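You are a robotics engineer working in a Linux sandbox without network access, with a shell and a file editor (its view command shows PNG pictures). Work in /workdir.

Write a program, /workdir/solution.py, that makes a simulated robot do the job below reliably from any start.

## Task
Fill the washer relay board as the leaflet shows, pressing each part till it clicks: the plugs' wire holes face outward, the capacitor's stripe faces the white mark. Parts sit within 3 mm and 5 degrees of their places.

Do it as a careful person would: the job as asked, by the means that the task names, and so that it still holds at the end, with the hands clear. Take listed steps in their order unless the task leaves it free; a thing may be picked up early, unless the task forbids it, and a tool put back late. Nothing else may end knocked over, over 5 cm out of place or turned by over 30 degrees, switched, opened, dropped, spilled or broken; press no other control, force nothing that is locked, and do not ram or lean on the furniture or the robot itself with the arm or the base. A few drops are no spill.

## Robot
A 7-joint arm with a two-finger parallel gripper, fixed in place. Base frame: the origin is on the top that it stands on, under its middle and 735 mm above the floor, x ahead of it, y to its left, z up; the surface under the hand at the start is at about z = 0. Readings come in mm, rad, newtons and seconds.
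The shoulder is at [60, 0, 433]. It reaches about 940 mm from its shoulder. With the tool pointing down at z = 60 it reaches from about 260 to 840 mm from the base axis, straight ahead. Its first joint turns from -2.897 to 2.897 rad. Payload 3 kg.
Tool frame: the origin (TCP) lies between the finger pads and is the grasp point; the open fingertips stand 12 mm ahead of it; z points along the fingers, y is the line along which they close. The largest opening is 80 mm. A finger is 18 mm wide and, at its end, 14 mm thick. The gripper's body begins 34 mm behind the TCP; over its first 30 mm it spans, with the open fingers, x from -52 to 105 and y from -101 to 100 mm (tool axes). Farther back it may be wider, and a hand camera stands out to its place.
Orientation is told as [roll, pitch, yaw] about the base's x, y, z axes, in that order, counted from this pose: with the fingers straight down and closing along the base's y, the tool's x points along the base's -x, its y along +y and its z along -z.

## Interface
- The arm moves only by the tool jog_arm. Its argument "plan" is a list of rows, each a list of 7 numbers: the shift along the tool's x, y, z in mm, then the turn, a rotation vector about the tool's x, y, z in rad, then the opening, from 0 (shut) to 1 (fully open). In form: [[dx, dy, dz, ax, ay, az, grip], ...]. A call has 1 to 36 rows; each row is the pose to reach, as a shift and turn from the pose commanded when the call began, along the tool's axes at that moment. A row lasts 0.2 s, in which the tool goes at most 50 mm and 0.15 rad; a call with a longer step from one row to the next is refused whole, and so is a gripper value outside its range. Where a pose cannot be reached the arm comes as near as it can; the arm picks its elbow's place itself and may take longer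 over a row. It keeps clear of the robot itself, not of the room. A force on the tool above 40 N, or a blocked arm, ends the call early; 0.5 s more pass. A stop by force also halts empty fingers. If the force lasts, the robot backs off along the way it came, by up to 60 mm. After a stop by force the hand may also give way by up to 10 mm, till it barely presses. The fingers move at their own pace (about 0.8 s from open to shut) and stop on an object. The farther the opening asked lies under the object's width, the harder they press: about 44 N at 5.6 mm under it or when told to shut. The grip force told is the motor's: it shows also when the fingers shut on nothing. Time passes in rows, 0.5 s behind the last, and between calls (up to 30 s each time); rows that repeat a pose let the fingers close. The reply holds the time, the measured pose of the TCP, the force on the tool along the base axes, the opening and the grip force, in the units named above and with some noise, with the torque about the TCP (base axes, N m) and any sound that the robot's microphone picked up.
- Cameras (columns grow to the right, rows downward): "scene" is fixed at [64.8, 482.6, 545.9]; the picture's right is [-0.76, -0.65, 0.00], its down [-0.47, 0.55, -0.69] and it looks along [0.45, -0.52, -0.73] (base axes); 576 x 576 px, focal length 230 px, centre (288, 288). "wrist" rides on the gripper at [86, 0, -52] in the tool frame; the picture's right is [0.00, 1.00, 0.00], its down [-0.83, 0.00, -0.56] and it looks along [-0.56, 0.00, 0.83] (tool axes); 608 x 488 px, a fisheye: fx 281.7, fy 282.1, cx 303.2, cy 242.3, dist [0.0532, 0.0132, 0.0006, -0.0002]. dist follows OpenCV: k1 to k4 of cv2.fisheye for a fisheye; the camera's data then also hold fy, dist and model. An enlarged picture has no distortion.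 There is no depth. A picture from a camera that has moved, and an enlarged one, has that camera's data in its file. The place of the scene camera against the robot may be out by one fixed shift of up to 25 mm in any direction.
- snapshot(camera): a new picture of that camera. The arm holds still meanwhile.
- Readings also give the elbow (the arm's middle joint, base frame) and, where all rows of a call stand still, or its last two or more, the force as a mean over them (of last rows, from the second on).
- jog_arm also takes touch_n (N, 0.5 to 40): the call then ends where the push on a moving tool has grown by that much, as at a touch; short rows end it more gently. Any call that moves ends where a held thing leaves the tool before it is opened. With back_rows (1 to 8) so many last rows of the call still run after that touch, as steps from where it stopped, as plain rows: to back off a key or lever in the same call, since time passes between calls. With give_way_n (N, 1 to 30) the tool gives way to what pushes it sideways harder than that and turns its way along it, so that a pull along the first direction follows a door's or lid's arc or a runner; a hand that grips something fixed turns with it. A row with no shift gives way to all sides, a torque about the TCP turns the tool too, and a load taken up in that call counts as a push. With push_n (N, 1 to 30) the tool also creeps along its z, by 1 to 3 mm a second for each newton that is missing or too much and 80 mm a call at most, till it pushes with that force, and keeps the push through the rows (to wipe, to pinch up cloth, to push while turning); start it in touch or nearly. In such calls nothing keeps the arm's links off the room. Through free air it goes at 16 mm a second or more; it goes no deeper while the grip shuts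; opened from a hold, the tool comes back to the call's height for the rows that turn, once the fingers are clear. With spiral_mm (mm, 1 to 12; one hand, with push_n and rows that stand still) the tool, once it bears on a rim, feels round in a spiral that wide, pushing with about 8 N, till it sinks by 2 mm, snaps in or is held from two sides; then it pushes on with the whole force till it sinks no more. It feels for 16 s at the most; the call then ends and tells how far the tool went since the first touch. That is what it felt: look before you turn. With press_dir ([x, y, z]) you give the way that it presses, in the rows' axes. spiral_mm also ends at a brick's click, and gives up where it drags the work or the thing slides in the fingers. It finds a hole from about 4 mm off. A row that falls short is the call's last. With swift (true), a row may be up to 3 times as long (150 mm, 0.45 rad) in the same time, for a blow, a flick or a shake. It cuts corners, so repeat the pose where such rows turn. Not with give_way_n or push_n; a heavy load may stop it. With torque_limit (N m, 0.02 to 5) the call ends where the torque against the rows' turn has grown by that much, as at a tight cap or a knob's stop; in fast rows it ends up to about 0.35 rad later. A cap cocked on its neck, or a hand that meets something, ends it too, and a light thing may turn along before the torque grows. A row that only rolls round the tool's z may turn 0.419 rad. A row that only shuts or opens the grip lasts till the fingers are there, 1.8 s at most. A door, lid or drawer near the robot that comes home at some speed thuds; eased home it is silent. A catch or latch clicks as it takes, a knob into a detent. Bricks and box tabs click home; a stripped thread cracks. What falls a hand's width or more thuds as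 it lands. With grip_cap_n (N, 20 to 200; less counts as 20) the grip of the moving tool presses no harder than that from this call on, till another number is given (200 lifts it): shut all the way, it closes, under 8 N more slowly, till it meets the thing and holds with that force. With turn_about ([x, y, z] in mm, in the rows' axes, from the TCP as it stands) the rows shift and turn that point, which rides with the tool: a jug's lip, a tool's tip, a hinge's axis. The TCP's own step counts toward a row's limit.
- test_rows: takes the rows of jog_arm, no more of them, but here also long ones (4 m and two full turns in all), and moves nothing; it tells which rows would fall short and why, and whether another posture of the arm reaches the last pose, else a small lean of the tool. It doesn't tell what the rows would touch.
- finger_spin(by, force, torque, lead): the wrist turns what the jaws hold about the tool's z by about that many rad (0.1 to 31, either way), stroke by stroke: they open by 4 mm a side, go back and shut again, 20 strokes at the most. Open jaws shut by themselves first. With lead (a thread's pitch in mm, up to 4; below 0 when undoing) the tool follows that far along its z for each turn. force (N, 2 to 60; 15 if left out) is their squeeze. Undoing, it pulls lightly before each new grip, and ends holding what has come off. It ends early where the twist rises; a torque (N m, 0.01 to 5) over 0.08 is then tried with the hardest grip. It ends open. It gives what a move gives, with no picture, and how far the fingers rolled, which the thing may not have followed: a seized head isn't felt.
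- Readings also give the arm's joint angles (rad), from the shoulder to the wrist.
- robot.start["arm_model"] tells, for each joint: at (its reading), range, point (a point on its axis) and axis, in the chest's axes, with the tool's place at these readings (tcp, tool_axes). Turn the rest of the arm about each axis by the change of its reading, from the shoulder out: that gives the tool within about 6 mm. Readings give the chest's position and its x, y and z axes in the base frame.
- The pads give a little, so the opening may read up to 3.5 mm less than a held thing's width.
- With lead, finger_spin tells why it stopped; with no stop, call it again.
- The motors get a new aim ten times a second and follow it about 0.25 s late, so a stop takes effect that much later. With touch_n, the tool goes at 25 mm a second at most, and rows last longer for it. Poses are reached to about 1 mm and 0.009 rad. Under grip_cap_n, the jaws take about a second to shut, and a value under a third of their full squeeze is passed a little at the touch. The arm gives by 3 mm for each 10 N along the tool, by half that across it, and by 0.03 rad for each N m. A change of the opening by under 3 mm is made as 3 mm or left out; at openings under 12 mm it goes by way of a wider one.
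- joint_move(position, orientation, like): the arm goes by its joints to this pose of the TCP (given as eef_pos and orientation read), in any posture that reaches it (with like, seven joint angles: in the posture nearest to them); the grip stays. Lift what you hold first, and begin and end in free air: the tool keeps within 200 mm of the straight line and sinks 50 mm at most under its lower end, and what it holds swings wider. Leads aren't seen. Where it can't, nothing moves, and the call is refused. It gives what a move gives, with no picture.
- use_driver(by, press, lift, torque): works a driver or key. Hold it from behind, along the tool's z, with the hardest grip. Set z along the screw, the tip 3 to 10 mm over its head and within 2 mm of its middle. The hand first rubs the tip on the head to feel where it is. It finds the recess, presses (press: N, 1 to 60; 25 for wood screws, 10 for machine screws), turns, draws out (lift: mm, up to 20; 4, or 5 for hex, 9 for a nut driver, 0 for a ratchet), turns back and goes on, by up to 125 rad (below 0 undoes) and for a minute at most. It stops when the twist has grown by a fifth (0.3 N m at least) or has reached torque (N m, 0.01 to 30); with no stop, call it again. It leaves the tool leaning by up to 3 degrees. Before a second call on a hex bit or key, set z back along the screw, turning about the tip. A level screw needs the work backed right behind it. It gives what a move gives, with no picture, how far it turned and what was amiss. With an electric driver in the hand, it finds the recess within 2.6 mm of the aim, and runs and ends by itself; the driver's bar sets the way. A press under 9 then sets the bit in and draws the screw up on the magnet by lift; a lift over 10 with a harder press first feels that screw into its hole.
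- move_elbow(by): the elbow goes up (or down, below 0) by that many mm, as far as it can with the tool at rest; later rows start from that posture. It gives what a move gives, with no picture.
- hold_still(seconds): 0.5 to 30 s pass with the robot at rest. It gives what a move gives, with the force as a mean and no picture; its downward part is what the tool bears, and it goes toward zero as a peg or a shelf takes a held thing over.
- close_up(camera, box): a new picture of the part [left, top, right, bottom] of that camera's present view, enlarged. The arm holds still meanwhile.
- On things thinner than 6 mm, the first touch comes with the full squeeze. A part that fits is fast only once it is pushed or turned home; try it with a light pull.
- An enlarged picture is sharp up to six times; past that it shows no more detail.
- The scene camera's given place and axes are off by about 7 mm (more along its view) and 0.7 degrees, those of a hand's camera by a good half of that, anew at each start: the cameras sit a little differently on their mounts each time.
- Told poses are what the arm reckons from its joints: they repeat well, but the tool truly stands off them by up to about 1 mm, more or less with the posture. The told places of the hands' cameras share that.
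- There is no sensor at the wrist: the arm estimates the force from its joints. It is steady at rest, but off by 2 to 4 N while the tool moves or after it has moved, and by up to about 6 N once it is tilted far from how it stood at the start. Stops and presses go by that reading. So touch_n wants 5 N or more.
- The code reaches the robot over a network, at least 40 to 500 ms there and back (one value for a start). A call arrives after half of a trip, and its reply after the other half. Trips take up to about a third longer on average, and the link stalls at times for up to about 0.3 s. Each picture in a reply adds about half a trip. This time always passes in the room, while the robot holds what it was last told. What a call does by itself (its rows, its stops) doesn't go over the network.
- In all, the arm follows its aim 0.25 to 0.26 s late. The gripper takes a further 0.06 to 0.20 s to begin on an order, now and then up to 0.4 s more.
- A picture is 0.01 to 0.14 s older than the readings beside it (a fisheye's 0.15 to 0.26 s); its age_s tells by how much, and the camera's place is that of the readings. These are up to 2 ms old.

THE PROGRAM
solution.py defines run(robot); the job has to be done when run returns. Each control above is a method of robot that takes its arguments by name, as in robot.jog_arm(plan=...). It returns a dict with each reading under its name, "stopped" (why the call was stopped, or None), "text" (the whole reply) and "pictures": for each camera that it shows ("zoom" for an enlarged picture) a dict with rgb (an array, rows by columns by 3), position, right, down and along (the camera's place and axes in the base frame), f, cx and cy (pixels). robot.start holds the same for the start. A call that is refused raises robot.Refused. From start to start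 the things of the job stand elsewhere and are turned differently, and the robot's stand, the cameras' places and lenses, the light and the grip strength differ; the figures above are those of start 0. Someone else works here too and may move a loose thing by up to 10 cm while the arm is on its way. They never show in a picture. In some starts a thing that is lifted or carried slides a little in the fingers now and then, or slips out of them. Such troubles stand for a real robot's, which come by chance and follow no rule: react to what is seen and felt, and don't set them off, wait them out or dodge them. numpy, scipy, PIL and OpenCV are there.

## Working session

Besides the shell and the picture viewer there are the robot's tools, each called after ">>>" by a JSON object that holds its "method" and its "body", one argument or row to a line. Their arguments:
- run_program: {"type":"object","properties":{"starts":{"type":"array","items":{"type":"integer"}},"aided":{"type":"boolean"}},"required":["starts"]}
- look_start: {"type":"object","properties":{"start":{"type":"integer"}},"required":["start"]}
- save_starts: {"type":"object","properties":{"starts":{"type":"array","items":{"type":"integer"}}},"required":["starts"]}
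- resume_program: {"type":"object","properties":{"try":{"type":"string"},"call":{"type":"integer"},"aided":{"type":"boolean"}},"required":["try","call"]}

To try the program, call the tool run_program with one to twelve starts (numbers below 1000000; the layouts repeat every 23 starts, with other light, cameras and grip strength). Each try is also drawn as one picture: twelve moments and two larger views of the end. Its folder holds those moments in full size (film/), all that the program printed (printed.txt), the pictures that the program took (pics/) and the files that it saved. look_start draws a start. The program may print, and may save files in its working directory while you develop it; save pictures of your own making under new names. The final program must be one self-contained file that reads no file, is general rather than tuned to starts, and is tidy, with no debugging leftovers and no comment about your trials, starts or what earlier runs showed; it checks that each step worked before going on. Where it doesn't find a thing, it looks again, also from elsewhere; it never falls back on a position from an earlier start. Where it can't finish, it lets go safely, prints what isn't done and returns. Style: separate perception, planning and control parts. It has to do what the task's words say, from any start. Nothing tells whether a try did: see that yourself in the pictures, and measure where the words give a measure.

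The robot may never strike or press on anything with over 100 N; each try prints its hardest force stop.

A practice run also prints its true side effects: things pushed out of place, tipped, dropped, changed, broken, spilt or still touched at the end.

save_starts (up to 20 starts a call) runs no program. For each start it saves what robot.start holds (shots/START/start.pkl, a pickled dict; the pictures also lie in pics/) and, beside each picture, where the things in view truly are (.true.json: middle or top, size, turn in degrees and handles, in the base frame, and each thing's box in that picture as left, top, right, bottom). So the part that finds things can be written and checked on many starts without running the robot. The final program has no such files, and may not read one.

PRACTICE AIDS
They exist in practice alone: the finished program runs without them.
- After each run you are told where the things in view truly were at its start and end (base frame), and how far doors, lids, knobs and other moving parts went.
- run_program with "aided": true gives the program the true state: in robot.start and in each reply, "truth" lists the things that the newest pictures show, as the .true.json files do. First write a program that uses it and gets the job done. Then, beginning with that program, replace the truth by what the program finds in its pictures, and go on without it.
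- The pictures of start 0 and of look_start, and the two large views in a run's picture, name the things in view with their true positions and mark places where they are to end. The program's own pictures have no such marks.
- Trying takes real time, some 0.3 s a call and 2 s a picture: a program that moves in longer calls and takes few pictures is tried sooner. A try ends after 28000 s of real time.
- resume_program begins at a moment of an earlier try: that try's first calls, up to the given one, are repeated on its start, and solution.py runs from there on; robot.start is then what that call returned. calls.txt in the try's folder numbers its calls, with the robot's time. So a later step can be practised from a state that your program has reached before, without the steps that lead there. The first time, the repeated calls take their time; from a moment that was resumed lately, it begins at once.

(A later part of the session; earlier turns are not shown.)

```bash
cd /workdir && ls && wc -l src/*.py && cat build.sh
```

```text
build.sh
data
dev
log.txt
pics
runs
shots
solution.py
src
src_020
src_v1
start0
tab.py
tab2.py
   132 src/a_geometry.py
   109 src/b_robot.py
    72 src/c_job.py
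   266 src/d_views.py
   122 src/e_board.py
   285 src/f_parts.py
   162 src/g_marks.py
    49 src/h_spots.py
   118 src/i_clutter.py
   202 src/p_motion.py
   196 src/q_scene.py
   304 src/r_moves.py
   211 src/s_slides.py
   120 src/t_arm.py
   270 src/u_observer.py
   219 src/v_hand.py
   125 src/w_job.py
  2962 total
#!/bin/bash
# build.sh [dev] : concatenates src into solution.py (with dev: plus tracing)
cd /workdir; cat src/*.py > solution.py
if [ "$1" = dev ]; then cat dev/trace.py $2 >> solution.py; fi
python3 -c "import ast;ast.parse(open('solution.py').read())"; wc -l solution.py
```

```bash
cd /workdir && cat src/v_hand.py src/w_job.py
```

```text
# ======================================================================================
# Control: taking parts, setting them down and pressing them home
# ======================================================================================

TOUCH = 8.0
PRESSES = (29.0, 37.0)
LONGEST_PUSH, ARM_GIVE = 13, 2.5


class Hand:
    """Carries out moves, and checks each stage by sight, by feel or by ear."""

    def __init__(self, arm, observer):
        self.arm, self.observer, self.scene = arm, observer, observer.scene
        self.part, self.held = None, None

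    def make(self, move):
        self.take(move)
        self.travel(move.bring)
        if move.socket:
            self.fit(move)
        else:
            self.set_down(move.bring, move.held)

    def take(self, move):
        arm, part, reach = self.arm, move.part, move.take
        arm.grip(reach.opening)
        arm.follow(move.way)
        if not self.observer.confirm(part):
            raise Blocked(f"the {part.kind.name} isn't as it was")
        tool = part.place @ inverse(move.held)
        arm.line(shifted(tool, reach.back))
        if not arm.line(tool, step=5, touch_n=TOUCH + 1):
            part.doubt()
            arm.line(shifted(tool, reach.back), step=10)
            raise Blocked(f"the fingers met something on their way to the {part.kind.name}", reach.tool)
        lying = inverse(arm.tool) @ part.place
        arm.grip(0)
        held = gripped(part.kind, lying, arm.opening)
        if held is None:
            self.miss(part)
            arm.grip(reach.opening)
            arm.line(shifted(tool, reach.back), step=10)
            raise Blocked(f"the fingers didn't close on the {part.kind.name} as they should", reach.tool)
        self.part, self.held, part.empty_grips = part, held, 0
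        self.scene.parts.remove(part)
        if not arm.line(shifted(tool, reach.back), step=10):
            raise Blocked(f"the {part.kind.name} didn't come up", reach.tool)

    def miss(self, part):
        """After a grip that failed: doubts how the part lies or, if the fingers keep shutting on nothing, that it is one."""
        part.doubt()
        part.empty_grips += self.arm.opening < 3
        if part.empty_grips == 3:
            part.known = False
            self.observer.lose(part)

    def travel(self, reach):
        """Goes to the start of a reach, with the part that is held."""
        arm, load = self.arm, self.part and load_of(self.part.kind, self.held)
        order = np.argsort(reach.costs_from(arm.joints))
        ways = (self.scene.space(give=give).path(arm.joints, reach.joints[index], arm.opening, load)
                for give in GIVES for index in (order[0], order[len(order) // 2]))
        way = next((way for way in ways if way is not None), None)
        if way is None:
            raise Blocked("there is no clear way", reach.tool)
        arm.follow(way)

    def look_at_load(self):
        if not fits_the_jaws(self.part.kind, self.held, self.arm.opening):
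            raise Blocked(f"the {self.part.kind.name} has slipped")
        self.held = self.observer.measure_held(self.part.kind, self.held)

    def let_go(self, place, opening, back):
        """Opens the fingers and draws back, leaving the part at about a pose."""
        part, self.part = self.part, None
        part.place = place
        self.scene.parts.append(part)
        self.arm.relax()
        self.arm.grip(opening)
        self.arm.line(shifted(self.arm.aim, back), step=9)
        return part

    def set_down(self, reach, planned):
        """Lowers the held part till it touches the ground, leaning as it was planned to, and lets it go."""
        arm, kind = self.arm, self.part.kind
        self.look_at_load()
        ground = apply(reach.tool @ planned, part_skin(kind))[:, 2].min()
        swing = turn_vector(self.held[:3, :3] @ planned[:3, :3].T)[1]
        space = self.scene.space(give=35)
        for share in (1, 0.5, 0):
            tool = reach.tool @ pose(turn(Y * -swing * share))
            tool = shifted(tool, Z * (ground - apply(tool @ self.held, part_skin(kind))[:, 2].min()))
            if space.hand_room(tool, reach.opening) > -FINGER_MARGIN:
                break
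        if not arm.line(shifted(tool, Z * 4), step=6, touch_n=TOUCH + 2):
            arm.line(reach.start, step=10)
            raise Blocked(f"the place for the {kind.name} isn't free", reach.tool)
        arm.line(shifted(tool, Z * -2), step=1, touch_n=6)
        self.let_go(coming_to_rest(kind, tool @ self.held), reach.opening, reach.back).doubt()

    def fit(self, move):
        """Brings the held part into its socket and presses it till it clicks."""
        arm, socket, kind = self.arm, move.socket, self.part.kind
        for _ in range(3):
            self.look_at_load()
            board = self.observer.measure_socket(socket, [kind.box.grown(1).placed(arm.tool @ self.held)])
            seat = nearest_seat(board, socket, move.bring.tool @ self.held)
            tool = seat @ inverse(self.held)
            if self.scene.space(give=35).hand_room(self.scene.board @ inverse(board) @ tool, move.bring.opening) < -1.5:
                raise Blocked(f"the {kind.name} sits badly in the fingers")
            clicks = arm.clicks
            depth = self.press(tool)
            if arm.clicks > clicks or depth < 2:
                break
            arm.relax()
            arm.line(move.bring.start, step=9)
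        else:
            raise Blocked(f"the {kind.name} doesn't go into {socket.name}", move.bring.tool)
        part = self.let_go(self.scene.board @ inverse(board) @ seat, move.bring.opening, move.bring.back)
        if arm.clicks == clicks:
            self.press_on_top(part, move.bring.tool)
        if arm.clicks == clicks and not self.observer.finds_seated(part, socket):
            raise Blocked(f"the {kind.name} doesn't sit in {socket.name}")
        part.socket, part.views = socket, []

    def press(self, tool):
        """Lowers the held part towards its seat, feels for the socket if it meets the rim, and presses.

        Gives the height over the seat at which the tool ended.
        """
        arm, clicks = self.arm, self.arm.clicks

        def height():
            return arm.tool[2, 3] - tool[2, 3]

        arm.line(shifted(tool, Z * 20))
        if not arm.line(shifted(tool, Z * 8), step=4, touch_n=TOUCH + 2):
            return height()
        arm.line(shifted(tool, Z * -5), step=1, touch_n=TOUCH)
        if height() > 3 and arm.clicks == clicks:
            arm.rows([arm.aim] * 4, push_n=28, spiral_mm=4, press_dir=(-Z @ arm.aim[:3, :3]).tolist())
        for force in PRESSES:
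            if arm.clicks == clicks and height() < 3:
                arm.line(shifted(arm.aim, Z * -12), step=1, touch_n=force)
        return height()

    def press_on_top(self, part, like):
        """Presses a part home with the shut fingertips."""
        arm = self.arm
        tips = finger_points(0) @ like[:3, :3].T
        lowest = tips[tips[:, 2] < tips[:, 2].min() + 1].mean(0)
        tool = pose(like[:3, :3], part.middle + Z * part.kind.half[2] - lowest)
        arm.grip(0)
        arm.line(shifted(tool, Z * 12))
        arm.line(shifted(tool, Z * -12), step=1, touch_n=PRESSES[-1])
        arm.line(shifted(tool, Z * 25), step=9)
        arm.grip(40)

    def push(self, push):
        """Pushes the fixture along the first stretch of a stroke, and looks where it has gone.

        The push counts as failed till it is through.
        """
        arm, scene, reach, boards = self.arm, self.scene, push.reach, push.boards[:LONGEST_PUSH + 1]
        scene.failed_pushes.append(reach.tool)
        arm.grip(0)
        self.travel(reach)
        if not arm.line(reach.tool, step=5, touch_n=TOUCH + 1):
            arm.line(reach.start, step=10)
            raise Blocked("the fingers met something on their way to the fixture")
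        for part in swept_parts(scene, boards, 4):
            part.doubt()
        tools = boards @ shifted(push.tool, push.stroke.inward * ARM_GIVE)
        through = arm.rows(list(tools), touch_n=PRESSES[-1])
        reached = np.argmin([gap(tool, arm.tool)[0] for tool in tools])
        scene.move_board(boards[reached])
        back = shifted(arm.tool, scene.board[:3, :3] @ push.stroke.inward * -PUSH_GAP)
        arm.rows([between(back, shifted(back, reach.back), share) for share in np.linspace(0, 1, 5)])
        if not through:
            raise Blocked("the fixture doesn't slide")
        scene.failed_pushes.pop()
        self.observer.measure_board()

    def recover(self):
        """After a mishap: gets clear, and sets down what is still held or notes where it was lost."""
        arm = self.arm
        if self.scene.space(give=35).hand_room(arm.tool, arm.opening) < 3:
            arm.relax()
            arm.rise(25, touch_n=20)
        arm.get_clear(self.scene.space())
        if self.part is None:
            return
        if arm.opening < min(self.part.kind.size) - 5:
            self.observer.last_seen.append(arm.tool[:3, 3] * (1, 1, 0))
            self.part = None
            arm.grip(FULL_OPENING / 2)
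            return
        self.part.place = arm.tool @ self.held
        for reach in emergency_reaches(self.scene, self.part, self.held, arm.tool):
            try:
                self.travel(reach)
                return self.set_down(reach, self.held)
            except Blocked:
                continue
        self.put_down_here()

    def put_down_here(self):
        """Lowers the held part straight down till it touches something, and lets it go."""
        arm, start = self.arm, self.arm.aim
        arm.line(shifted(start, -Z * start[2, 3]), step=5, touch_n=TOUCH + 2)
        self.let_go(arm.tool @ self.held, arm.opening + 12, start[:3, 3] - arm.tool[:3, 3]).doubt()

    def withdraw(self):
        """Takes the hand up and away from the board."""
        if not self.observer.go_look(self.scene.space(), self.scene.board[:3, 3], overhead_sights(380)):
            self.arm.rise(60, touch_n=20)


# ======================================================================================
# The job, step by step
# ======================================================================================

MOST_MOVES, MOST_PUSHES = 20, 16
# A picture that shows nothing of what is expected can also make a calculation fail.
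TROUBLES = (Blocked, ArithmeticError, LookupError, ValueError, cv2.error)


class Fitter:
    """Fills the sockets in the leaflet's order, and leaves the bench as it was."""

    def __init__(self, arm):
        self.arm, self.observer = arm, Observer(arm)
        self.scene = self.hand = None
        self.unsettled, self.strokes_left = False, []

    def work(self):
        self.observer.survey()
        self.scene, self.hand = self.observer.scene, Hand(self.arm, self.observer)
        self.attempt(self.observer.take_up_sightings)
        self.attempt(self.observer.search)
        for socket in SOCKETS:
            if not self.fill(socket):
                break
        self.slide(out_of_place)
        self.attempt(self.hand.withdraw)

    def attempt(self, action, *arguments):
        """Does something and gives its result, or gets clear and gives None if it goes wrong."""
        try:
            return action(*arguments)
        except TROUBLES as trouble:
            print(f"Trouble: {trouble}.")
            if getattr(trouble, "tool", None) is not None:
                self.scene.mishaps.append(trouble.tool)
            self.unsettled = True
            self.hand.recover()
            return None

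    def fill(self, socket):
        """Fills a socket. The longer that takes, the more is done to make room for the hand."""
        for count in range(MOST_MOVES):
            if count % 7 == 6 or not can_be_filled(self.scene):
                self.slide(functools.partial(lack_of_room, urgency=2 + count / 3), give=min(20 + 8 * count, 44))
            self.attempt(self.advance, socket)
            if socket not in self.scene.empty_sockets():
                return True
        return False

    def catch_up(self):
        """Makes sure of the board's place after a mishap, and of how the parts lie."""
        if self.unsettled:
            self.observer.measure_board()
            self.unsettled = False
        self.observer.inspect_all()

    def advance(self, socket):
        """Does the next thing that brings a socket nearer to being filled."""
        scene = self.scene
        self.catch_up()
        if socket.kind in scene.missing():
            self.observer.search()
        parts = sorted(scene.loose(socket.kind), key=lambda part: (not part.sure, not part.upright, -part.last_moved))
        if not parts:
            raise Blocked(f"no {socket.kind.name} is found")
        if not any(self.move(part, socket) for part in parts):
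            self.free(parts[0])

    def move(self, part, socket=None):
        """Brings a part a move nearer to a socket, or else onto free ground. Tells whether there was a way."""
        move = plan_move(self.scene, part, socket, self.arm.joints, self.arm.opening)
        if move:
            part.last_moved = self.arm.reply["t"]
            self.hand.make(move)
        return bool(move)

    def free(self, part):
        """Makes room round a part that the hand can't get at."""
        scene = self.scene
        if (part in scene.riders() and STAND_SHADOW.distance(part.middle) < 55
                and self.slide(functools.partial(lack_of_room, urgency=1, stuck=part))):
            return
        neighbours = [other for other in scene.loose() if other is not part and gap(other.place, part.place)[0] < 75]
        neighbours.sort(key=lambda other: gap(other.place, part.place)[0])
        if not any(self.move(other) for other in [*neighbours, part]):
            part.doubt()
            raise Blocked(f"there is no way to take the {part.kind.name}")

    def slide(self, grief_in, give=20):
        """Pushes the fixture as long as that lessens the grief in the scene. Tells whether anything was done."""
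        steps = 0
        while steps < MOST_PUSHES and self.attempt(self.slide_further, grief_in, give) is not False:
            steps += 1
        self.scene.kept_free, self.scene.stuck, self.scene.failed_pushes, self.strokes_left = [], [], [], []
        return steps > 0

    def slide_further(self, grief_in, give):
        """Clears the fixture's way or, once it is clear, pushes it. Tells whether either was called for."""
        scene = self.scene
        self.catch_up()
        pushes = plan_slide(scene, grief_in(scene), give, self.strokes_left)
        self.strokes_left = [(push.stroke, len(push.boards) - 1) for push in pushes]
        scene.kept_free = [board for push in pushes for board in push.boards[::2]]
        in_the_way = list(dict.fromkeys(part for push in pushes for part in push.in_the_way))
        scene.stuck += [part for part in in_the_way if not self.move(part)]
        if pushes and not in_the_way:
            stroke, length = self.strokes_left[0]
            self.hand.push(pushes[0])
            self.strokes_left[:1] = [(stroke, length - LONGEST_PUSH)] * (length > LONGEST_PUSH)
        return bool(pushes)


def run(robot):
    fitter = Fitter(Arm(robot))
    try:
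        fitter.work()
    except TROUBLES as trouble:
        print(f"Stopped: {trouble}.")
        if fitter.hand and fitter.hand.part:
            fitter.hand.put_down_here()
    empty = fitter.scene.empty_sockets() if fitter.scene else SOCKETS
    print("Not done: " + ", ".join(socket.name for socket in empty) if empty else "The board is filled.")
```

```bash
cd /workdir && cat src/a_geometry.py src/c_job.py src/t_arm.py
```

```text
"""Fills the washer relay board: finds the parts, stands them up and presses them into their sockets.

Lengths are in mm, angles in rad, forces in N. A pose is a 4 x 4 matrix in the base frame.
"""
import functools
import heapq
import itertools
from dataclasses import dataclass, field

import cv2
import numpy as np
from scipy import ndimage, optimize
from scipy.spatial.transform import Rotation

# ======================================================================================
# Geometry
# ======================================================================================

X, Y, Z = np.eye(3)
DEG = np.pi / 180
TOOL_DOWN = np.diag([-1.0, 1.0, -1.0])


def pose(rotation=None, position=(0, 0, 0)):
    matrix = np.eye(4)
    if rotation is not None:
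        matrix[:3, :3] = rotation
    matrix[:3, 3] = position
    return matrix


def turn(vector):
    """The rotation matrix of a rotation vector."""
    return cv2.Rodrigues(np.asarray(vector, float))[0]


def turn_vector(rotation):
    return Rotation.from_matrix(rotation).as_rotvec()


def turn_between(start, end):
    """The shortest rotation that takes one unit vector to another."""
    axis = np.cross(start, end)
    return turn(unit(axis) * np.arctan2(np.linalg.norm(axis), start @ end))


def flat_pose(x, y, yaw, z=0.0):
    return pose(turn(Z * yaw), (x, y, z))


def yaw_of(matrix):
    return np.arctan2(matrix[1, 0], matrix[0, 0])


def inverse(matrix):
    return pose(matrix[:3, :3].T, -matrix[:3, :3].T @ matrix[:3, 3])


def apply(matrix, points):
    return np.asarray(points, float) @ matrix[:3, :3].T + matrix[:3, 3]


def shifted(matrix, shift):
    return pose(matrix[:3, :3], matrix[:3, 3] + shift)


def between(start, end, share):
    """The pose that lies this share of the way from start to end."""
    rotation = start[:3, :3] @ turn(turn_vector(start[:3, :3].T @ end[:3, :3]) * share)
    return pose(rotation, start[:3, 3] + (end[:3, 3] - start[:3, 3]) * share)


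def gap(first, second):
    """Distance and angle between two poses."""
    cosine = (np.trace(first[:3, :3].T @ second[:3, :3]) - 1) / 2
    return np.linalg.norm(first[:3, 3] - second[:3, 3]), np.arccos(np.clip(cosine, -1, 1))


def unit(vector):
    vector = np.asarray(vector, float)
    return vector / np.maximum(np.linalg.norm(vector, axis=-1, keepdims=True), 1e-9)


def wrap(angle, period=2 * np.pi):
    return (angle + period / 2) % period - period / 2


def grid(*axes):
    return np.stack(np.meshgrid(*axes, indexing="ij"), -1).reshape(-1, len(axes))


def spaced(low, high, step):
    return np.linspace(low, high, max(2, int(np.ceil((high - low) / step)) + 1))


@dataclass
class Box:
    frame: np.ndarray
    half: np.ndarray

    @staticmethod
    def spanning(low, high):
        low, high = np.array(low, float), np.array(high, float)
        return Box(pose(None, (low + high) / 2), np.abs(high - low) / 2)

    def placed(self, matrix):
        return Box(matrix @ self.frame, self.half)

    def grown(self, margin):
        return Box(self.frame, self.half + margin)

    def corners(self):
        return apply(self.frame, grid(*[(-1, 1)] * 3) * self.half)

    def skin(self, step):
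        """Points that cover the surface."""
        points = grid(*[spaced(-h, h, step) for h in self.half])
        return apply(self.frame, points[(np.abs(points) > self.half - 1e-6).any(1)])

    def distance(self, points):
        """Signed distance of points, below zero inside."""
        beyond = np.abs((points - self.frame[:3, 3]) @ self.frame[:3, :3]) - self.half
        return np.linalg.norm(np.maximum(beyond, 0), axis=-1) + np.minimum(beyond.max(-1), 0)

    def hides(self, points, eye):
        """Whether the box stands between the eye and each point."""
        start = (eye - self.frame[:3, 3]) @ self.frame[:3, :3]
        rays = (points - eye) @ self.frame[:3, :3] + 1e-9
        near, far = (-self.half - start) / rays, (self.half - start) / rays
        enter, leave = np.minimum(near, far).max(-1), np.maximum(near, far).min(-1)
        return (enter < leave) & (enter < 1) & (leave > 0)



# ======================================================================================
# The job: the parts, the board and the leaflet's steps
# ======================================================================================

@dataclass(frozen=True)
class Kind:
    """A kind of part. Its x is its long side, its z points up when it is fitted, its front looks along -y.

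    A keyed part has to face the right way; the others may also be fitted turned round.
    """
    name: str
    size: tuple
    colour: str
    round: bool = False
    keyed: bool = False
    pins: float = 0.0

    @property
    def half(self):
        return np.array(self.size) / 2

    @property
    def box(self):
        """The room that the part takes, pins included, about the middle of its body."""
        return Box.spanning(-self.half - Z * self.pins, self.half)


TRANSFORMER = Kind("transformer", (32, 27, 24), "orange", pins=2)
CAPACITOR = Kind("capacitor", (18, 18, 30), "blue", round=True, keyed=True)
HEAT_SINK = Kind("heat sink", (28, 16, 26), "metal")
HEATER_RELAY = Kind("heater relay", (28, 13, 20), "yellow", pins=2)
CUBE_RELAY = Kind("cube relay", (19, 15, 19), "black", pins=2)
BUZZER = Kind("buzzer", (16, 16, 16), "black", round=True)
FUSE = Kind("fuse carrier", (25, 11, 16), "green", pins=2)
RED_PLUG = Kind("red plug", (13, 13, 19), "red", keyed=True)
WHITE_PLUG = Kind("white plug", (18, 13, 19), "white", keyed=True)
BLUE_PLUG = Kind("blue plug", (23, 13, 19), "blue", keyed=True)


@dataclass(frozen=True)
class Socket:
    """A socket of the board. The board's x runs along its rows, its y away from the edge with the plugs."""
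    name: str
    kind: Kind
    x: float
    y: float
    step: int

    @property
    def seat(self):
        """The pose of the fitted part on the board: wire holes and stripe look along -y."""
        return pose(None, (self.x, self.y, SOCKET_FLOOR + self.kind.pins + self.kind.half[2]))


SOCKETS = [
    Socket("C1", CAPACITOR, -20, 38, 2), Socket("T1", TRANSFORMER, -68, 36, 2),
    Socket("K4", HEATER_RELAY, 73, 38, 3), Socket("HS", HEAT_SINK, 24, 38, 3),
    Socket("K1", CUBE_RELAY, -66, -2, 4), Socket("K2", CUBE_RELAY, -21, -2, 4), Socket("K3", CUBE_RELAY, 24, -2, 4),
    Socket("F1", FUSE, -70, -42, 5), Socket("BZ", BUZZER, 72, -2, 5),
    Socket("J3", BLUE_PLUG, 69, -42, 6), Socket("J2", WHITE_PLUG, 20, -42, 6), Socket("J1", RED_PLUG, -24, -42, 6),
]
KINDS = list(dict.fromkeys(socket.kind for socket in SOCKETS))

# Heights over the bench, and the fixture in the board's axes.
BOARD_TOP, SOCKET_FLOOR, SOCKET_TOP = 20.4, 22.0, 27.0
SOCKET_WALL, SOCKET_PLAY = 2.9, 0.6
PLATE = Box.spanning((-335, -80, 0), (335, 80, 9))
PLATE_TOP = 9.0
FRAME = Box.spanning((-108.5, -68.5, 0), (108.5, 68.5, 26))
FRAME_TOP, RIM_WIDTH = 26.0, 8.0


# ======================================================================================
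# Control: the arm, the fingers and the camera
# ======================================================================================

class Blocked(Exception):
    """A motion could not be planned or did not go as planned; a pose of the tool may be to blame."""

    def __init__(self, why, tool=None):
        super().__init__(why)
        self.tool = tool


class Arm:
    """The robot's controls, with the pose that is commanded and the one that is measured."""

    def __init__(self, robot):
        self.robot, self.lens, self.clicks = robot, Lens(), 0
        self.read(robot.start)
        self.aim, self.grip_aim = self.tool, FULL_OPENING
        self.fisheye = robot.start["pictures"]["wrist"]
        self.at_rest = True

    def read(self, reply):
        self.reply = reply
        self.tool = pose(Rotation.from_euler("xyz", reply["orientation"]).as_matrix() @ TOOL_DOWN, reply["eef_pos"])
        self.joints = np.array(reply["joint angles"], float)
        self.opening = float(reply["gripper_width"])
        self.force = np.array(reply.get("mean force", reply["force"]), float)
        self.stopped = reply["stopped"] if "stopped" in reply else None
        self.clicks += any(sound in str(reply.get("heard")) for sound in ("snap", "click"))
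        return reply

    def rows(self, tools, **options):
        """Goes through tool poses, one to a row. Tells whether it came to the last of them."""
        changes = [inverse(self.aim) @ tool for tool in tools]
        plan = [[*map(float, change[:3, 3]), *map(float, turn_vector(change[:3, :3])), self.grip_aim / FULL_OPENING]
                for change in changes]
        try:
            self.read(self.robot.jog_arm(plan=plan, **options))
        except self.robot.Refused as refusal:
            raise Blocked(f"a motion was refused ({refusal})") from refusal
        if "row's line" in (self.stopped or ""):
            passed = [between(*row, share) for row in zip([self.aim, *tools], tools) for share in np.linspace(0, 1, 13)]
            self.aim = min(passed, key=lambda tool: gap(tool, self.tool)[0])
        else:
            self.aim = self.tool if self.stopped or "push_n" in options else tools[-1]
        self.at_rest = False
        return not self.stopped

    def line(self, target, step=25.0, rest=0, **options):
        """Goes straight to a pose, by at most a step to a row. Tells whether it came there."""
        distance, angle = gap(self.aim, target)
        count = int(np.ceil(max(distance / step, angle / min(0.13, step / 100), 1)))
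        tools = [between(self.aim, target, (index + 1) / count) for index in range(count)] + [target] * rest
        return all(self.rows(tools[first:first + 36], **options) for first in range(0, len(tools), 36))

    def rise(self, height, **options):
        return self.line(shifted(self.aim, Z * height), step=12, **options)

    def get_clear(self, space):
        """Takes the hand into free air if it is in a tight place."""
        way = space.way_out(self.tool, self.opening) if space.hand_room(self.tool, self.opening) < 1 else None
        if way is not None:
            self.line(shifted(self.aim, way), step=12, touch_n=20)

    def relax(self):
        """Stops pushing against whatever the tool bears on."""
        self.rows([self.tool])

    def grip(self, opening):
        self.grip_aim = float(np.clip(opening, 0, FULL_OPENING))
        self.rows([self.aim])

    def follow(self, way):
        """Goes by the joints through a list of postures."""
        for posture in way:
            self.swing(self.joints, posture)
            distance, angle = gap(self.tool, link_poses(posture)[-1])
            if self.stopped or distance > 6 or angle > 4 * DEG:
                raise Blocked(f"the arm didn't get there ({self.stopped or 'out of reach'})", link_poses(way[-1])[-1])

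    def swing(self, start, end):
        """Goes from posture to posture. A long or refused stretch is halved, and a short one is gone by rows."""
        span, tool = np.abs(end - start).max(), link_poses(end)[-1]
        if span < 1.1:
            angles = Rotation.from_matrix(tool[:3, :3] @ TOOL_DOWN).as_euler("xyz")
            try:
                self.read(self.robot.joint_move(position=tool[:3, 3].tolist(), orientation=angles.tolist(), like=end.tolist()))
                self.aim, self.at_rest = self.tool if self.stopped else tool, False
                return
            except self.robot.Refused:
                if span < 0.2:
                    self.line(tool)
                    return
        self.swing(start, (start + end) / 2)
        if not self.stopped:
            self.swing((start + end) / 2, end)

    def settle(self):
        if not self.at_rest:
            self.read(self.robot.hold_still(seconds=0.5))
            self.at_rest = True

    def snapshot(self):
        self.settle()
        picture = self.robot.snapshot(camera="wrist")["pictures"]["wrist"]
        return View(picture, self.lens, self.tool, self.opening)

    def close_up(self, point, radius):
        """An enlarged picture of what lies within a radius of a point."""
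        self.settle()
        wide, camera = View(self.fisheye, self.lens, self.tool, self.opening), self.tool @ CAMERA_MOUNT
        size = np.array(wide.rgb.shape[1::-1])
        half = np.clip(wide.focal[0] * np.arctan2(radius, np.linalg.norm(point - camera[:3, 3])), 50, 190)
        middle = np.clip(wide.pixels(point, camera @ nudge(self.lens.error)), half, size - half)
        box = [int(value) for value in (*(middle - half), *(middle + half))]
        picture = self.robot.close_up(camera="wrist", box=box)["pictures"]["zoom"]
        return View(picture, self.lens, self.tool, self.opening)
```

```bash
cd /workdir && cat src/f_parts.py; cat dev/t_held2.py
```

```text
# ======================================================================================
# Perception: the parts
# ======================================================================================

LEAST_SCORE, GOOD_SCORE, PLAIN_SCORE = 0.47, 0.62, 0.8
FIN_THICKNESS, FIN_ROOT = 1.5, -5.0
LEVELS = (0.0, PLATE_TOP, BOARD_TOP, SOCKET_TOP)
FLOORS = [Box.spanning((*-box.half[:2], -60), (*box.half[:2], top)) for box, top in ((PLATE, PLATE_TOP), (FRAME, BOARD_TOP))]
FIXTURE_EDGES = np.concatenate([BOARD_WIRE.points, Wire.drawn(rectangle(*2 * PLATE.half[:2]), PLATE_TOP, 3).points])
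FIN_PLACES = np.linspace(-1, 1, 7) * (HEAT_SINK.half[0] - FIN_THICKNESS / 2)


@functools.lru_cache(maxsize=None)
def part_wire(kind, step=1.2):
    """The edges of a part about its middle; they are a little rounded."""
    half = kind.half - 0.18
    body = Wire.prism(outline_of(kind, -0.18), -half[2], half[2], step)
    if kind is not HEAT_SINK:
        return body
    wires = [body.only((body.points[:, 2] < half[2] - 0.01) | (np.abs(body.points[:, 0]) > half[0] - 0.01))]
    for x in np.sort(np.add.outer(FIN_PLACES, (-FIN_THICKNESS / 2, FIN_THICKNESS / 2)).ravel())[1:-1]:
        wires.append(Wire.line(np.array([x, -half[1], half[2]]), np.array([x, half[1], half[2]]), (Z, Z), 3 * step))
        wires += [Wire.line(np.array([x, side * half[1], FIN_ROOT]), np.array([x, side * half[1], half[2]]),
                            (Y * side, Y * side), 3 * step) for side in (-1, 1)]
    for side in (-1, 1):
        wires.append(Wire.line(np.array([-half[0], side * half[1], FIN_ROOT]),
                               np.array([half[0], side * half[1], FIN_ROOT]), (Y * side, Y * side), step))
    return Wire.joined(wires)


@functools.lru_cache(maxsize=None)
def part_skin(kind, step=3.0):
    """Points that cover a part's surface, about its middle."""
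    points = kind.box.skin(step)
    if kind.round:
        points[:, :2] = unit(points[:, :2]) * np.abs(points[:, :2]).max(1, keepdims=True)
    return points


def depth_below(kind, rotation):
    """How far a turned part reaches down from its middle."""
    if kind.round:
        return kind.half[2] * abs(rotation[2, 2]) + kind.half[0] * np.hypot(*rotation[2, :2])
    return np.abs(rotation[2]) @ kind.half + kind.pins * max(rotation[2, 2], 0)


def lean_of(kind, place):
    """How far a part is tipped from resting on a face."""
    if kind.round:
        return abs(wrap(np.arccos(np.clip(place[2, 2], -1, 1)), np.pi / 2))
    return np.arccos(min(np.abs(place[2, :3]).max(), 1))


def ground_under(point, board):
    """The height of what lies under a point, and how far it is from there to a step in the ground."""
    local = apply(inverse(board), point) * (1, 1, 0)
    plate, frame = (np.abs(local[:2]) - box.half[:2] for box in (PLATE, FRAME))
    if frame.max() < 0:
        return SOCKET_FLOOR, 0.0
    if plate.max() < 0:
        return PLATE_TOP, min(-plate.max(), np.linalg.norm(np.maximum(frame, 0)))
    return 0.0, np.linalg.norm(np.maximum(plate, 0))


def unrest(kind, place, board, others):
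    """By how much a placed part hovers off what would have to bear it, or is sunk into something."""
    skin = apply(place, part_skin(kind))
    local, edges = apply(inverse(board), skin), apply(inverse(place) @ board, FIXTURE_EDGES)
    if kind.round:
        edges = np.outer(np.linalg.norm(edges[:, :2], axis=1), X) + edges * Z
    floor = min(local[:, 2].min(), *(box.distance(local).min() for box in FLOORS))
    prop = min([Box(np.eye(4), kind.half).distance(edges).min()] + [box.distance(skin).min() / 2 for box in others])
    return max(abs(min(floor, prop)), prop if lean_of(kind, place) > 6 * DEG else 0)


def downhill(point, board, within):
    """The ways in which the ground steps down near a point."""
    local = apply(inverse(board), point)[:2]
    ways = []
    for box, axis in itertools.product((PLATE, FRAME), (0, 1)):
        beyond = np.abs(local) - box.half[:2]
        if abs(beyond[axis]) < within and beyond[1 - axis] < within:
            ways.append(board[:3, axis] * np.sign(local[axis]))
    return ways


def attitudes(kind):
    """For each face on which a part's shape can rest, its rotations on level ground."""
    lying, on_end, on_top = turn(X * np.pi / 2), turn(Y * np.pi / 2), turn(X * np.pi)
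    yaws = np.arange(0, 360 if kind is HEAT_SINK else 180, 10) * DEG
    if kind.round:
        return [[np.eye(3)], [turn(Z * yaw) @ lying for yaw in yaws]]
    faces = [np.eye(3), lying] + [on_end] * (kind.size[0] not in kind.size[1:]) + [on_top] * (kind is HEAT_SINK)
    return [[turn(Z * yaw) @ face for yaw in yaws] for face in faces]


def borders(view, kind, place, screens, width=1.3):
    """Points just inside and just outside a placed part's outline."""
    wire = visible_wire(part_wire(kind, 2.4), screens, outline=True)(view, place).placed(place)
    outward = unit(np.cross(wire.tangents, wire.points - view.eye))
    outward *= np.sign(np.einsum("ni,ni->n", outward, wire.points - place[:3, 3]))[:, None]
    return wire.points - width * outward, wire.points + width * outward


def fin_pairs():
    """Pairs of points on the heat sink with their face's normal: fin against gap, and two on a plain face."""
    half, pitch = HEAT_SINK.half, FIN_PLACES[1] - FIN_PLACES[0]
    finned, plain = [], []
    for x, way in [*itertools.product(FIN_PLACES[:-1], [1]), *itertools.product(FIN_PLACES[1:], [-1])]:
        across = X * way * pitch / 2
        finned += [((x, y, half[2]), across, Z) for y in (-5.5, 0, 5.5)]
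        finned += [((x, side * half[1], z), across, Y * side) for side in (-1, 1) for z in (-3, 2, 6.5, 11)]
        plain += [((0.9 * x, side * half[1], z), across, Y * side) for side in (-1, 1) for z in (-11, -7)]
        plain += [((0.9 * x, y, -half[2]), across, -Z) for y in (-4, 4)]
        plain += [((side * half[0], 0.45 * x, z), across[[1, 0, 2]], X * side) for side in (-1, 1) for z in (-9, 0, 9)]
    return np.array(finned), np.array(plain)


FIN_PAIRS = fin_pairs()


def surface_merits(view, kind, place, shifts, width, screens):
    """How well a part explains the picture's colours under each shift; the heat sink is known by its fins."""
    if kind is not HEAT_SINK:
        inside, outside = borders(view, kind, place, screens, width)
        if len(inside) < 8:
            return np.zeros(len(shifts))
        within, without = (sample(view.layer(kind.colour), shifted_pixels(view, points, shifts))[..., 0].mean(1)
                           for points in (inside, outside))
        return within - 0.65 * without
    merits = np.zeros(len(shifts))
    for pairs, finned in zip(FIN_PAIRS, (True, False)):
        first, step, normals = (pairs[:, column] @ place[:3, :3].T for column in range(3))
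        first = first + place[:3, 3]
        weights = np.maximum((normals * unit(view.eye - first)).sum(1) - 0.15, 0) * view.shows(first, screens)
        seen = weights > 0
        if seen.any():
            one, other = (sample(view.layer("tones"), shifted_pixels(view, points[seen], shifts))[..., 1]
                          for points in (first, first + step))
            values = np.tanh((one - other) / 0.3) if finned else -np.tanh(np.abs(one - other) / 0.2)
            merits += values @ weights[seen] / (weights.sum() + 3)
    return merits


def part_merits(view, kind, place, shifts, blur, screens):
    """How well a part explains the picture's edges and colours under each shift."""
    wire = visible_wire(part_wire(kind, 2.4), screens, outline=kind is HEAT_SINK)(view, place).placed(place)
    if len(wire.points) < 8:
        return np.zeros(len(shifts))
    return (edge_merits(view, wire, shifts, blur, "tones")
            + 0.6 * surface_merits(view, kind, place, shifts, max(1.0, 1.2 * blur), screens))


def refine_part(kind, views, start, leeway, screens=(), axes=np.eye(3)):
    """The pose near a start at which a part's edges lie on those in the pictures, and a score from 0 to 1.

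    The leeway is along and about the given axes. Each picture may be out by a little of its own.
    """
    def arrange(values, index):
        place = pose(turn(axes @ values[3:6]) @ start[:3, :3], start[:3, 3] + axes @ values[:3])
        return place, views[index].camera @ pose(None, (*values[6 + 2 * index:][:2], 0))

    reaches = np.minimum((2.2, 1.6, 1.2, 0.9, 0.7), 1.0 if kind is HEAT_SINK else 9)
    leeway = [*leeway] + [0.3 if len(views) > 1 else 0.01] * (2 * len(views))
    values, agreement = fit_wire(views, visible_wire(part_wire(kind), screens), arrange, np.zeros(len(leeway)),
                                 leeway, reaches)
    place = arrange(values, 0)[0]
    surfaces = [surface_merits(view, kind, place, (view.eye - arrange(values, index)[1][:3, 3])[None], 1.3, screens)
                for index, view in enumerate(views)]
    if kind is HEAT_SINK:
        return place, 0.55 * agreement + 0.45 * np.max(surfaces)
    return place, 0.7 * agreement + 0.3 * np.mean(surfaces)


def shows_part(view, kind, place, screens):
    """Whether a picture has most of the edges of a placed part."""
    _, agreement = fit_wire([view], visible_wire(part_wire(kind), screens),
                            lambda values, _: (shifted(place, values), view.camera), np.zeros(3), [0.4] * 3, (1.2, 0.9, 0.7))
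    return agreement > 0.42


def rest_part(kind, views, start, leeway, board, screens):
    """A refined pose, and a score that is the lower the less a part could rest like that.

    One picture tells little of the depth, so the part may move along the line of sight to another level.
    """
    place, score = refine_part(kind, views, start, leeway, screens)
    if len(views) == 1 and unrest(kind, place, board, screens) > 2:
        ray, lowest = place[:3, 3] - views[0].eye, place[2, 3] - depth_below(kind, place[:3, :3])
        options = [shifted(place, ray * (height - lowest) / ray[2]) for height in LEVELS if abs(height - lowest) < 20]
        start = min([place, *options], key=lambda option: unrest(kind, option, board, screens))
        place, score = refine_part(kind, views, start, (*leeway[:2], 0.2, *leeway[3:]), screens)
    return place, score - 0.013 * np.clip(unrest(kind, place, board, screens) - 1, 0, 5.5) ** 2


def best_of(trials, count):
    return [place for _, place in sorted(trials, key=lambda trial: -trial[0])[:count]]


def best_fit(fits):
    return max(fits, key=lambda fit: fit[1])


def best_shift(kind, views, place, shifts, blur, screens):
    merits = sum(part_merits(view, kind, place, shifts, blur, screens) for view in views)
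    return merits.max(), shifted(place, shifts[merits.argmax()])


def locate(kind, views, seed, reach, board, screens=(), effort=1):
    """The pose of a part's shape within reach of a seed point, and its score. More effort follows up more guesses."""
    size = np.linalg.norm(kind.half)
    uneven = ground_under(seed, board)[1] < size + reach
    rises = (-8, -4, 0, 4, 8) if uneven and len(views) > 1 else [0]
    coarse = 1.6 if kind is HEAT_SINK else 2.2

    def roughly(rotation, sunk=0.0):
        place = pose(rotation, (*seed[:2], max(ground_under(seed, board)[0] - sunk, 0) + depth_below(kind, rotation)))
        return best_shift(kind, views, place, grid(*[spaced(-reach, reach, coarse)] * 2, rises), 0.6 * coarse, screens)

    def finely(starts, turns, leeway, count=4):
        shifts = grid(*[spaced(-3, 3, 1.0)] * 2, (-2, 0, 2) if len(rises) > 1 else [0])
        trials = [best_shift(kind, views, pose(rotation @ start[:3, :3], start[:3, 3]), shifts, 0.6, screens)
                  for start in starts for rotation in turns]
        return best_fit(rest_part(kind, views, start, leeway, board, screens) for start in best_of(trials, count * effort))

    swings = [turn(Z * angle * DEG) for angle in (-4, 0, 4)]
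    flat = [best_of([roughly(rotation) for rotation in face], 3 * effort) for face in attitudes(kind)]
    resting = (3, 3, 3 if uneven else 0.1 + 0.3 * kind.pins, 0.004, 0.004, 0.2)
    place, score = best_fit(finely(starts, swings, resting, 2) for starts in flat)
    if score > 0.55 and ground_under(place[:3, 3], board)[1] > size + 2:
        return place, score
    hinges = [np.cross(Z, way) for way in downhill(place[:3, 3], board, size)]
    leaning = []
    for rotation in sum(attitudes(kind), []):
        edges = [edge * sign for edge in rotation.T for sign in (1, -1) if abs(edge[2]) < 0.5 and effort > 1]
        leaning += [roughly(turn(hinge * angle * DEG) @ rotation, PLATE_TOP) for hinge in hinges + edges for angle in (13, 25, 36)]
    leaning = best_of(leaning, 5 * effort)
    tips = [turn(turn(Z * way) @ X * angle * DEG) for way in np.arange(8) * 45 * DEG for angle in (10, 25)]
    loose = (3, 3, 3, 0.2, 0.2, 0.2)
    tilted, tilted_score = best_fit([finely([place] + [starts[0] for starts in flat], tips, loose)]
                                    + ([finely(leaning, swings, loose)] if leaning else []))
    return (tilted, tilted_score) if tilted_score > score + (0.03 if len(views) > 1 else 0.07) else (place, score)


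def stands_round(kind, place):
    """Whether a part looks the same after any turn about the vertical."""
    return kind.round and abs(place[2, 2]) > 0.95


def relocate(kind, view, place, reach, screens=()):
    """The pose and score of a part that should rest about as it did, within reach of where it was."""
    shifts = grid(*[spaced(-reach, reach, 1.5)] * 2, [0])
    angles = [0] if stands_round(kind, place) else np.arange(-2, 3) * min(reach, 6) * DEG
    trials = [best_shift(kind, [view], pose(turn(Z * angle) @ place[:3, :3], place[:3, 3]), shifts, 0.9, screens)
              for angle in angles]
    leeway = (3, 3, 0.1, 0.002, 0.002, 1e-4 if stands_round(kind, place) else 0.2)
    return best_fit(refine_part(kind, [view], start, leeway, screens) for start in best_of(trials, 2))


def locate_held(kind, view, held):
    """The pose in the tool's frame and the score of a part that may have slid or swung between the pads.

    The less a pose differs from the one before, the likelier it is; a slide is likeliest downwards.
    """
    axes, place = view.tool[:3, :3], view.tool @ held

    def doubt(shifts, angle):
        return 0.012 * np.abs(shifts[..., 2]) + 0.03 * np.linalg.norm(shifts[..., :2], axis=-1) + 0.3 * abs(angle)

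    def refined(start, leeway):
        found, score = refine_part(kind, [view], start, leeway, axes=axes)
        return found, score - doubt(found[:3, 3] - place[:3, 3], gap(found, place)[1])

    fits = [refined(place, (0.5, 0.3, 0.5, 0.01, 0.03, 0.01))]
    if fits[0][1] < 0.75:
        shifts, trials = grid(spaced(-7, 7, 1.0), [0], spaced(-4, 12, 1.0)) @ axes.T, []
        for angle in np.arange(-30, 31, 5) * DEG:
            swung = pose(turn(axes[:, 1] * angle) @ place[:3, :3], place[:3, 3])
            merits = part_merits(view, kind, swung, shifts, 0.7, ()) - 1.3 * doubt(shifts, angle)
            trials.append((merits.max(), shifted(swung, shifts[merits.argmax()])))
        fits += [refined(trial, (0.7, 0.3, 0.7, 0.01, 0.05, 0.01)) for trial in best_of(trials, 4)]
    found, score = best_fit(fits)
    return inverse(view.tool) @ found, score
exec(open('/workdir/dev/lib.py').read())
D=pickle.load(open('/workdir/data/held.pkl','rb'))
def view_of(e):
    v=View.__new__(View); vars(v).update(e['view']); v.lens=Lens(); v.lens.error,v.lens.balance=e['view']['lensv']; return v
def err(e,H):
    T=e['view']['tool']@H; return (T[:3,3]-e['true'])@e['view']['tool'][:3,:3], np.degrees(np.arccos(np.clip(T[2,2],-1,1)))-e['tilt']
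def report(name,Hs):
    for fit in (True,False):
        E=[err(e,H) for e,H in zip(D,Hs) if e['fit']==fit]; P=np.array([x[0] for x in E]); A=np.array([x[1] for x in E])
        print(name,'FIT' if fit else 'SET',len(E),'rms',np.sqrt((P**2).mean(0)).round(2),'max',np.abs(P).max(0).round(1),'tilt rms %.1f'%np.sqrt((A**2).mean()),'>3:',(np.abs(A)>3).sum(),'>6:',(np.abs(A)>6).sum(),'max %.0f'%np.abs(A).max(),flush=True)
if __name__=='__main__' and sys.argv[0].endswith('t_held2.py'):
    report('prior',[e['prior'] for e in D]); report('run',[e['res'] for e in D])
    for e in D:
        a,b=err(e,e['prior']),err(e,e['res'])
        if abs(a[1])>3 or abs(b[1])>3 or np.abs(a[0]).max()>3 or np.abs(b[0]).max()>3: print(e['run'],e['n'],KINDS[e['kind']].name[:8],'FIT' if e['fit'] else 'SET',e['tilt'],'prior',a[0].round(1),round(a[1]),'est',b[0].round(1),round(b[1]),'%.2f'%e['score'])
```

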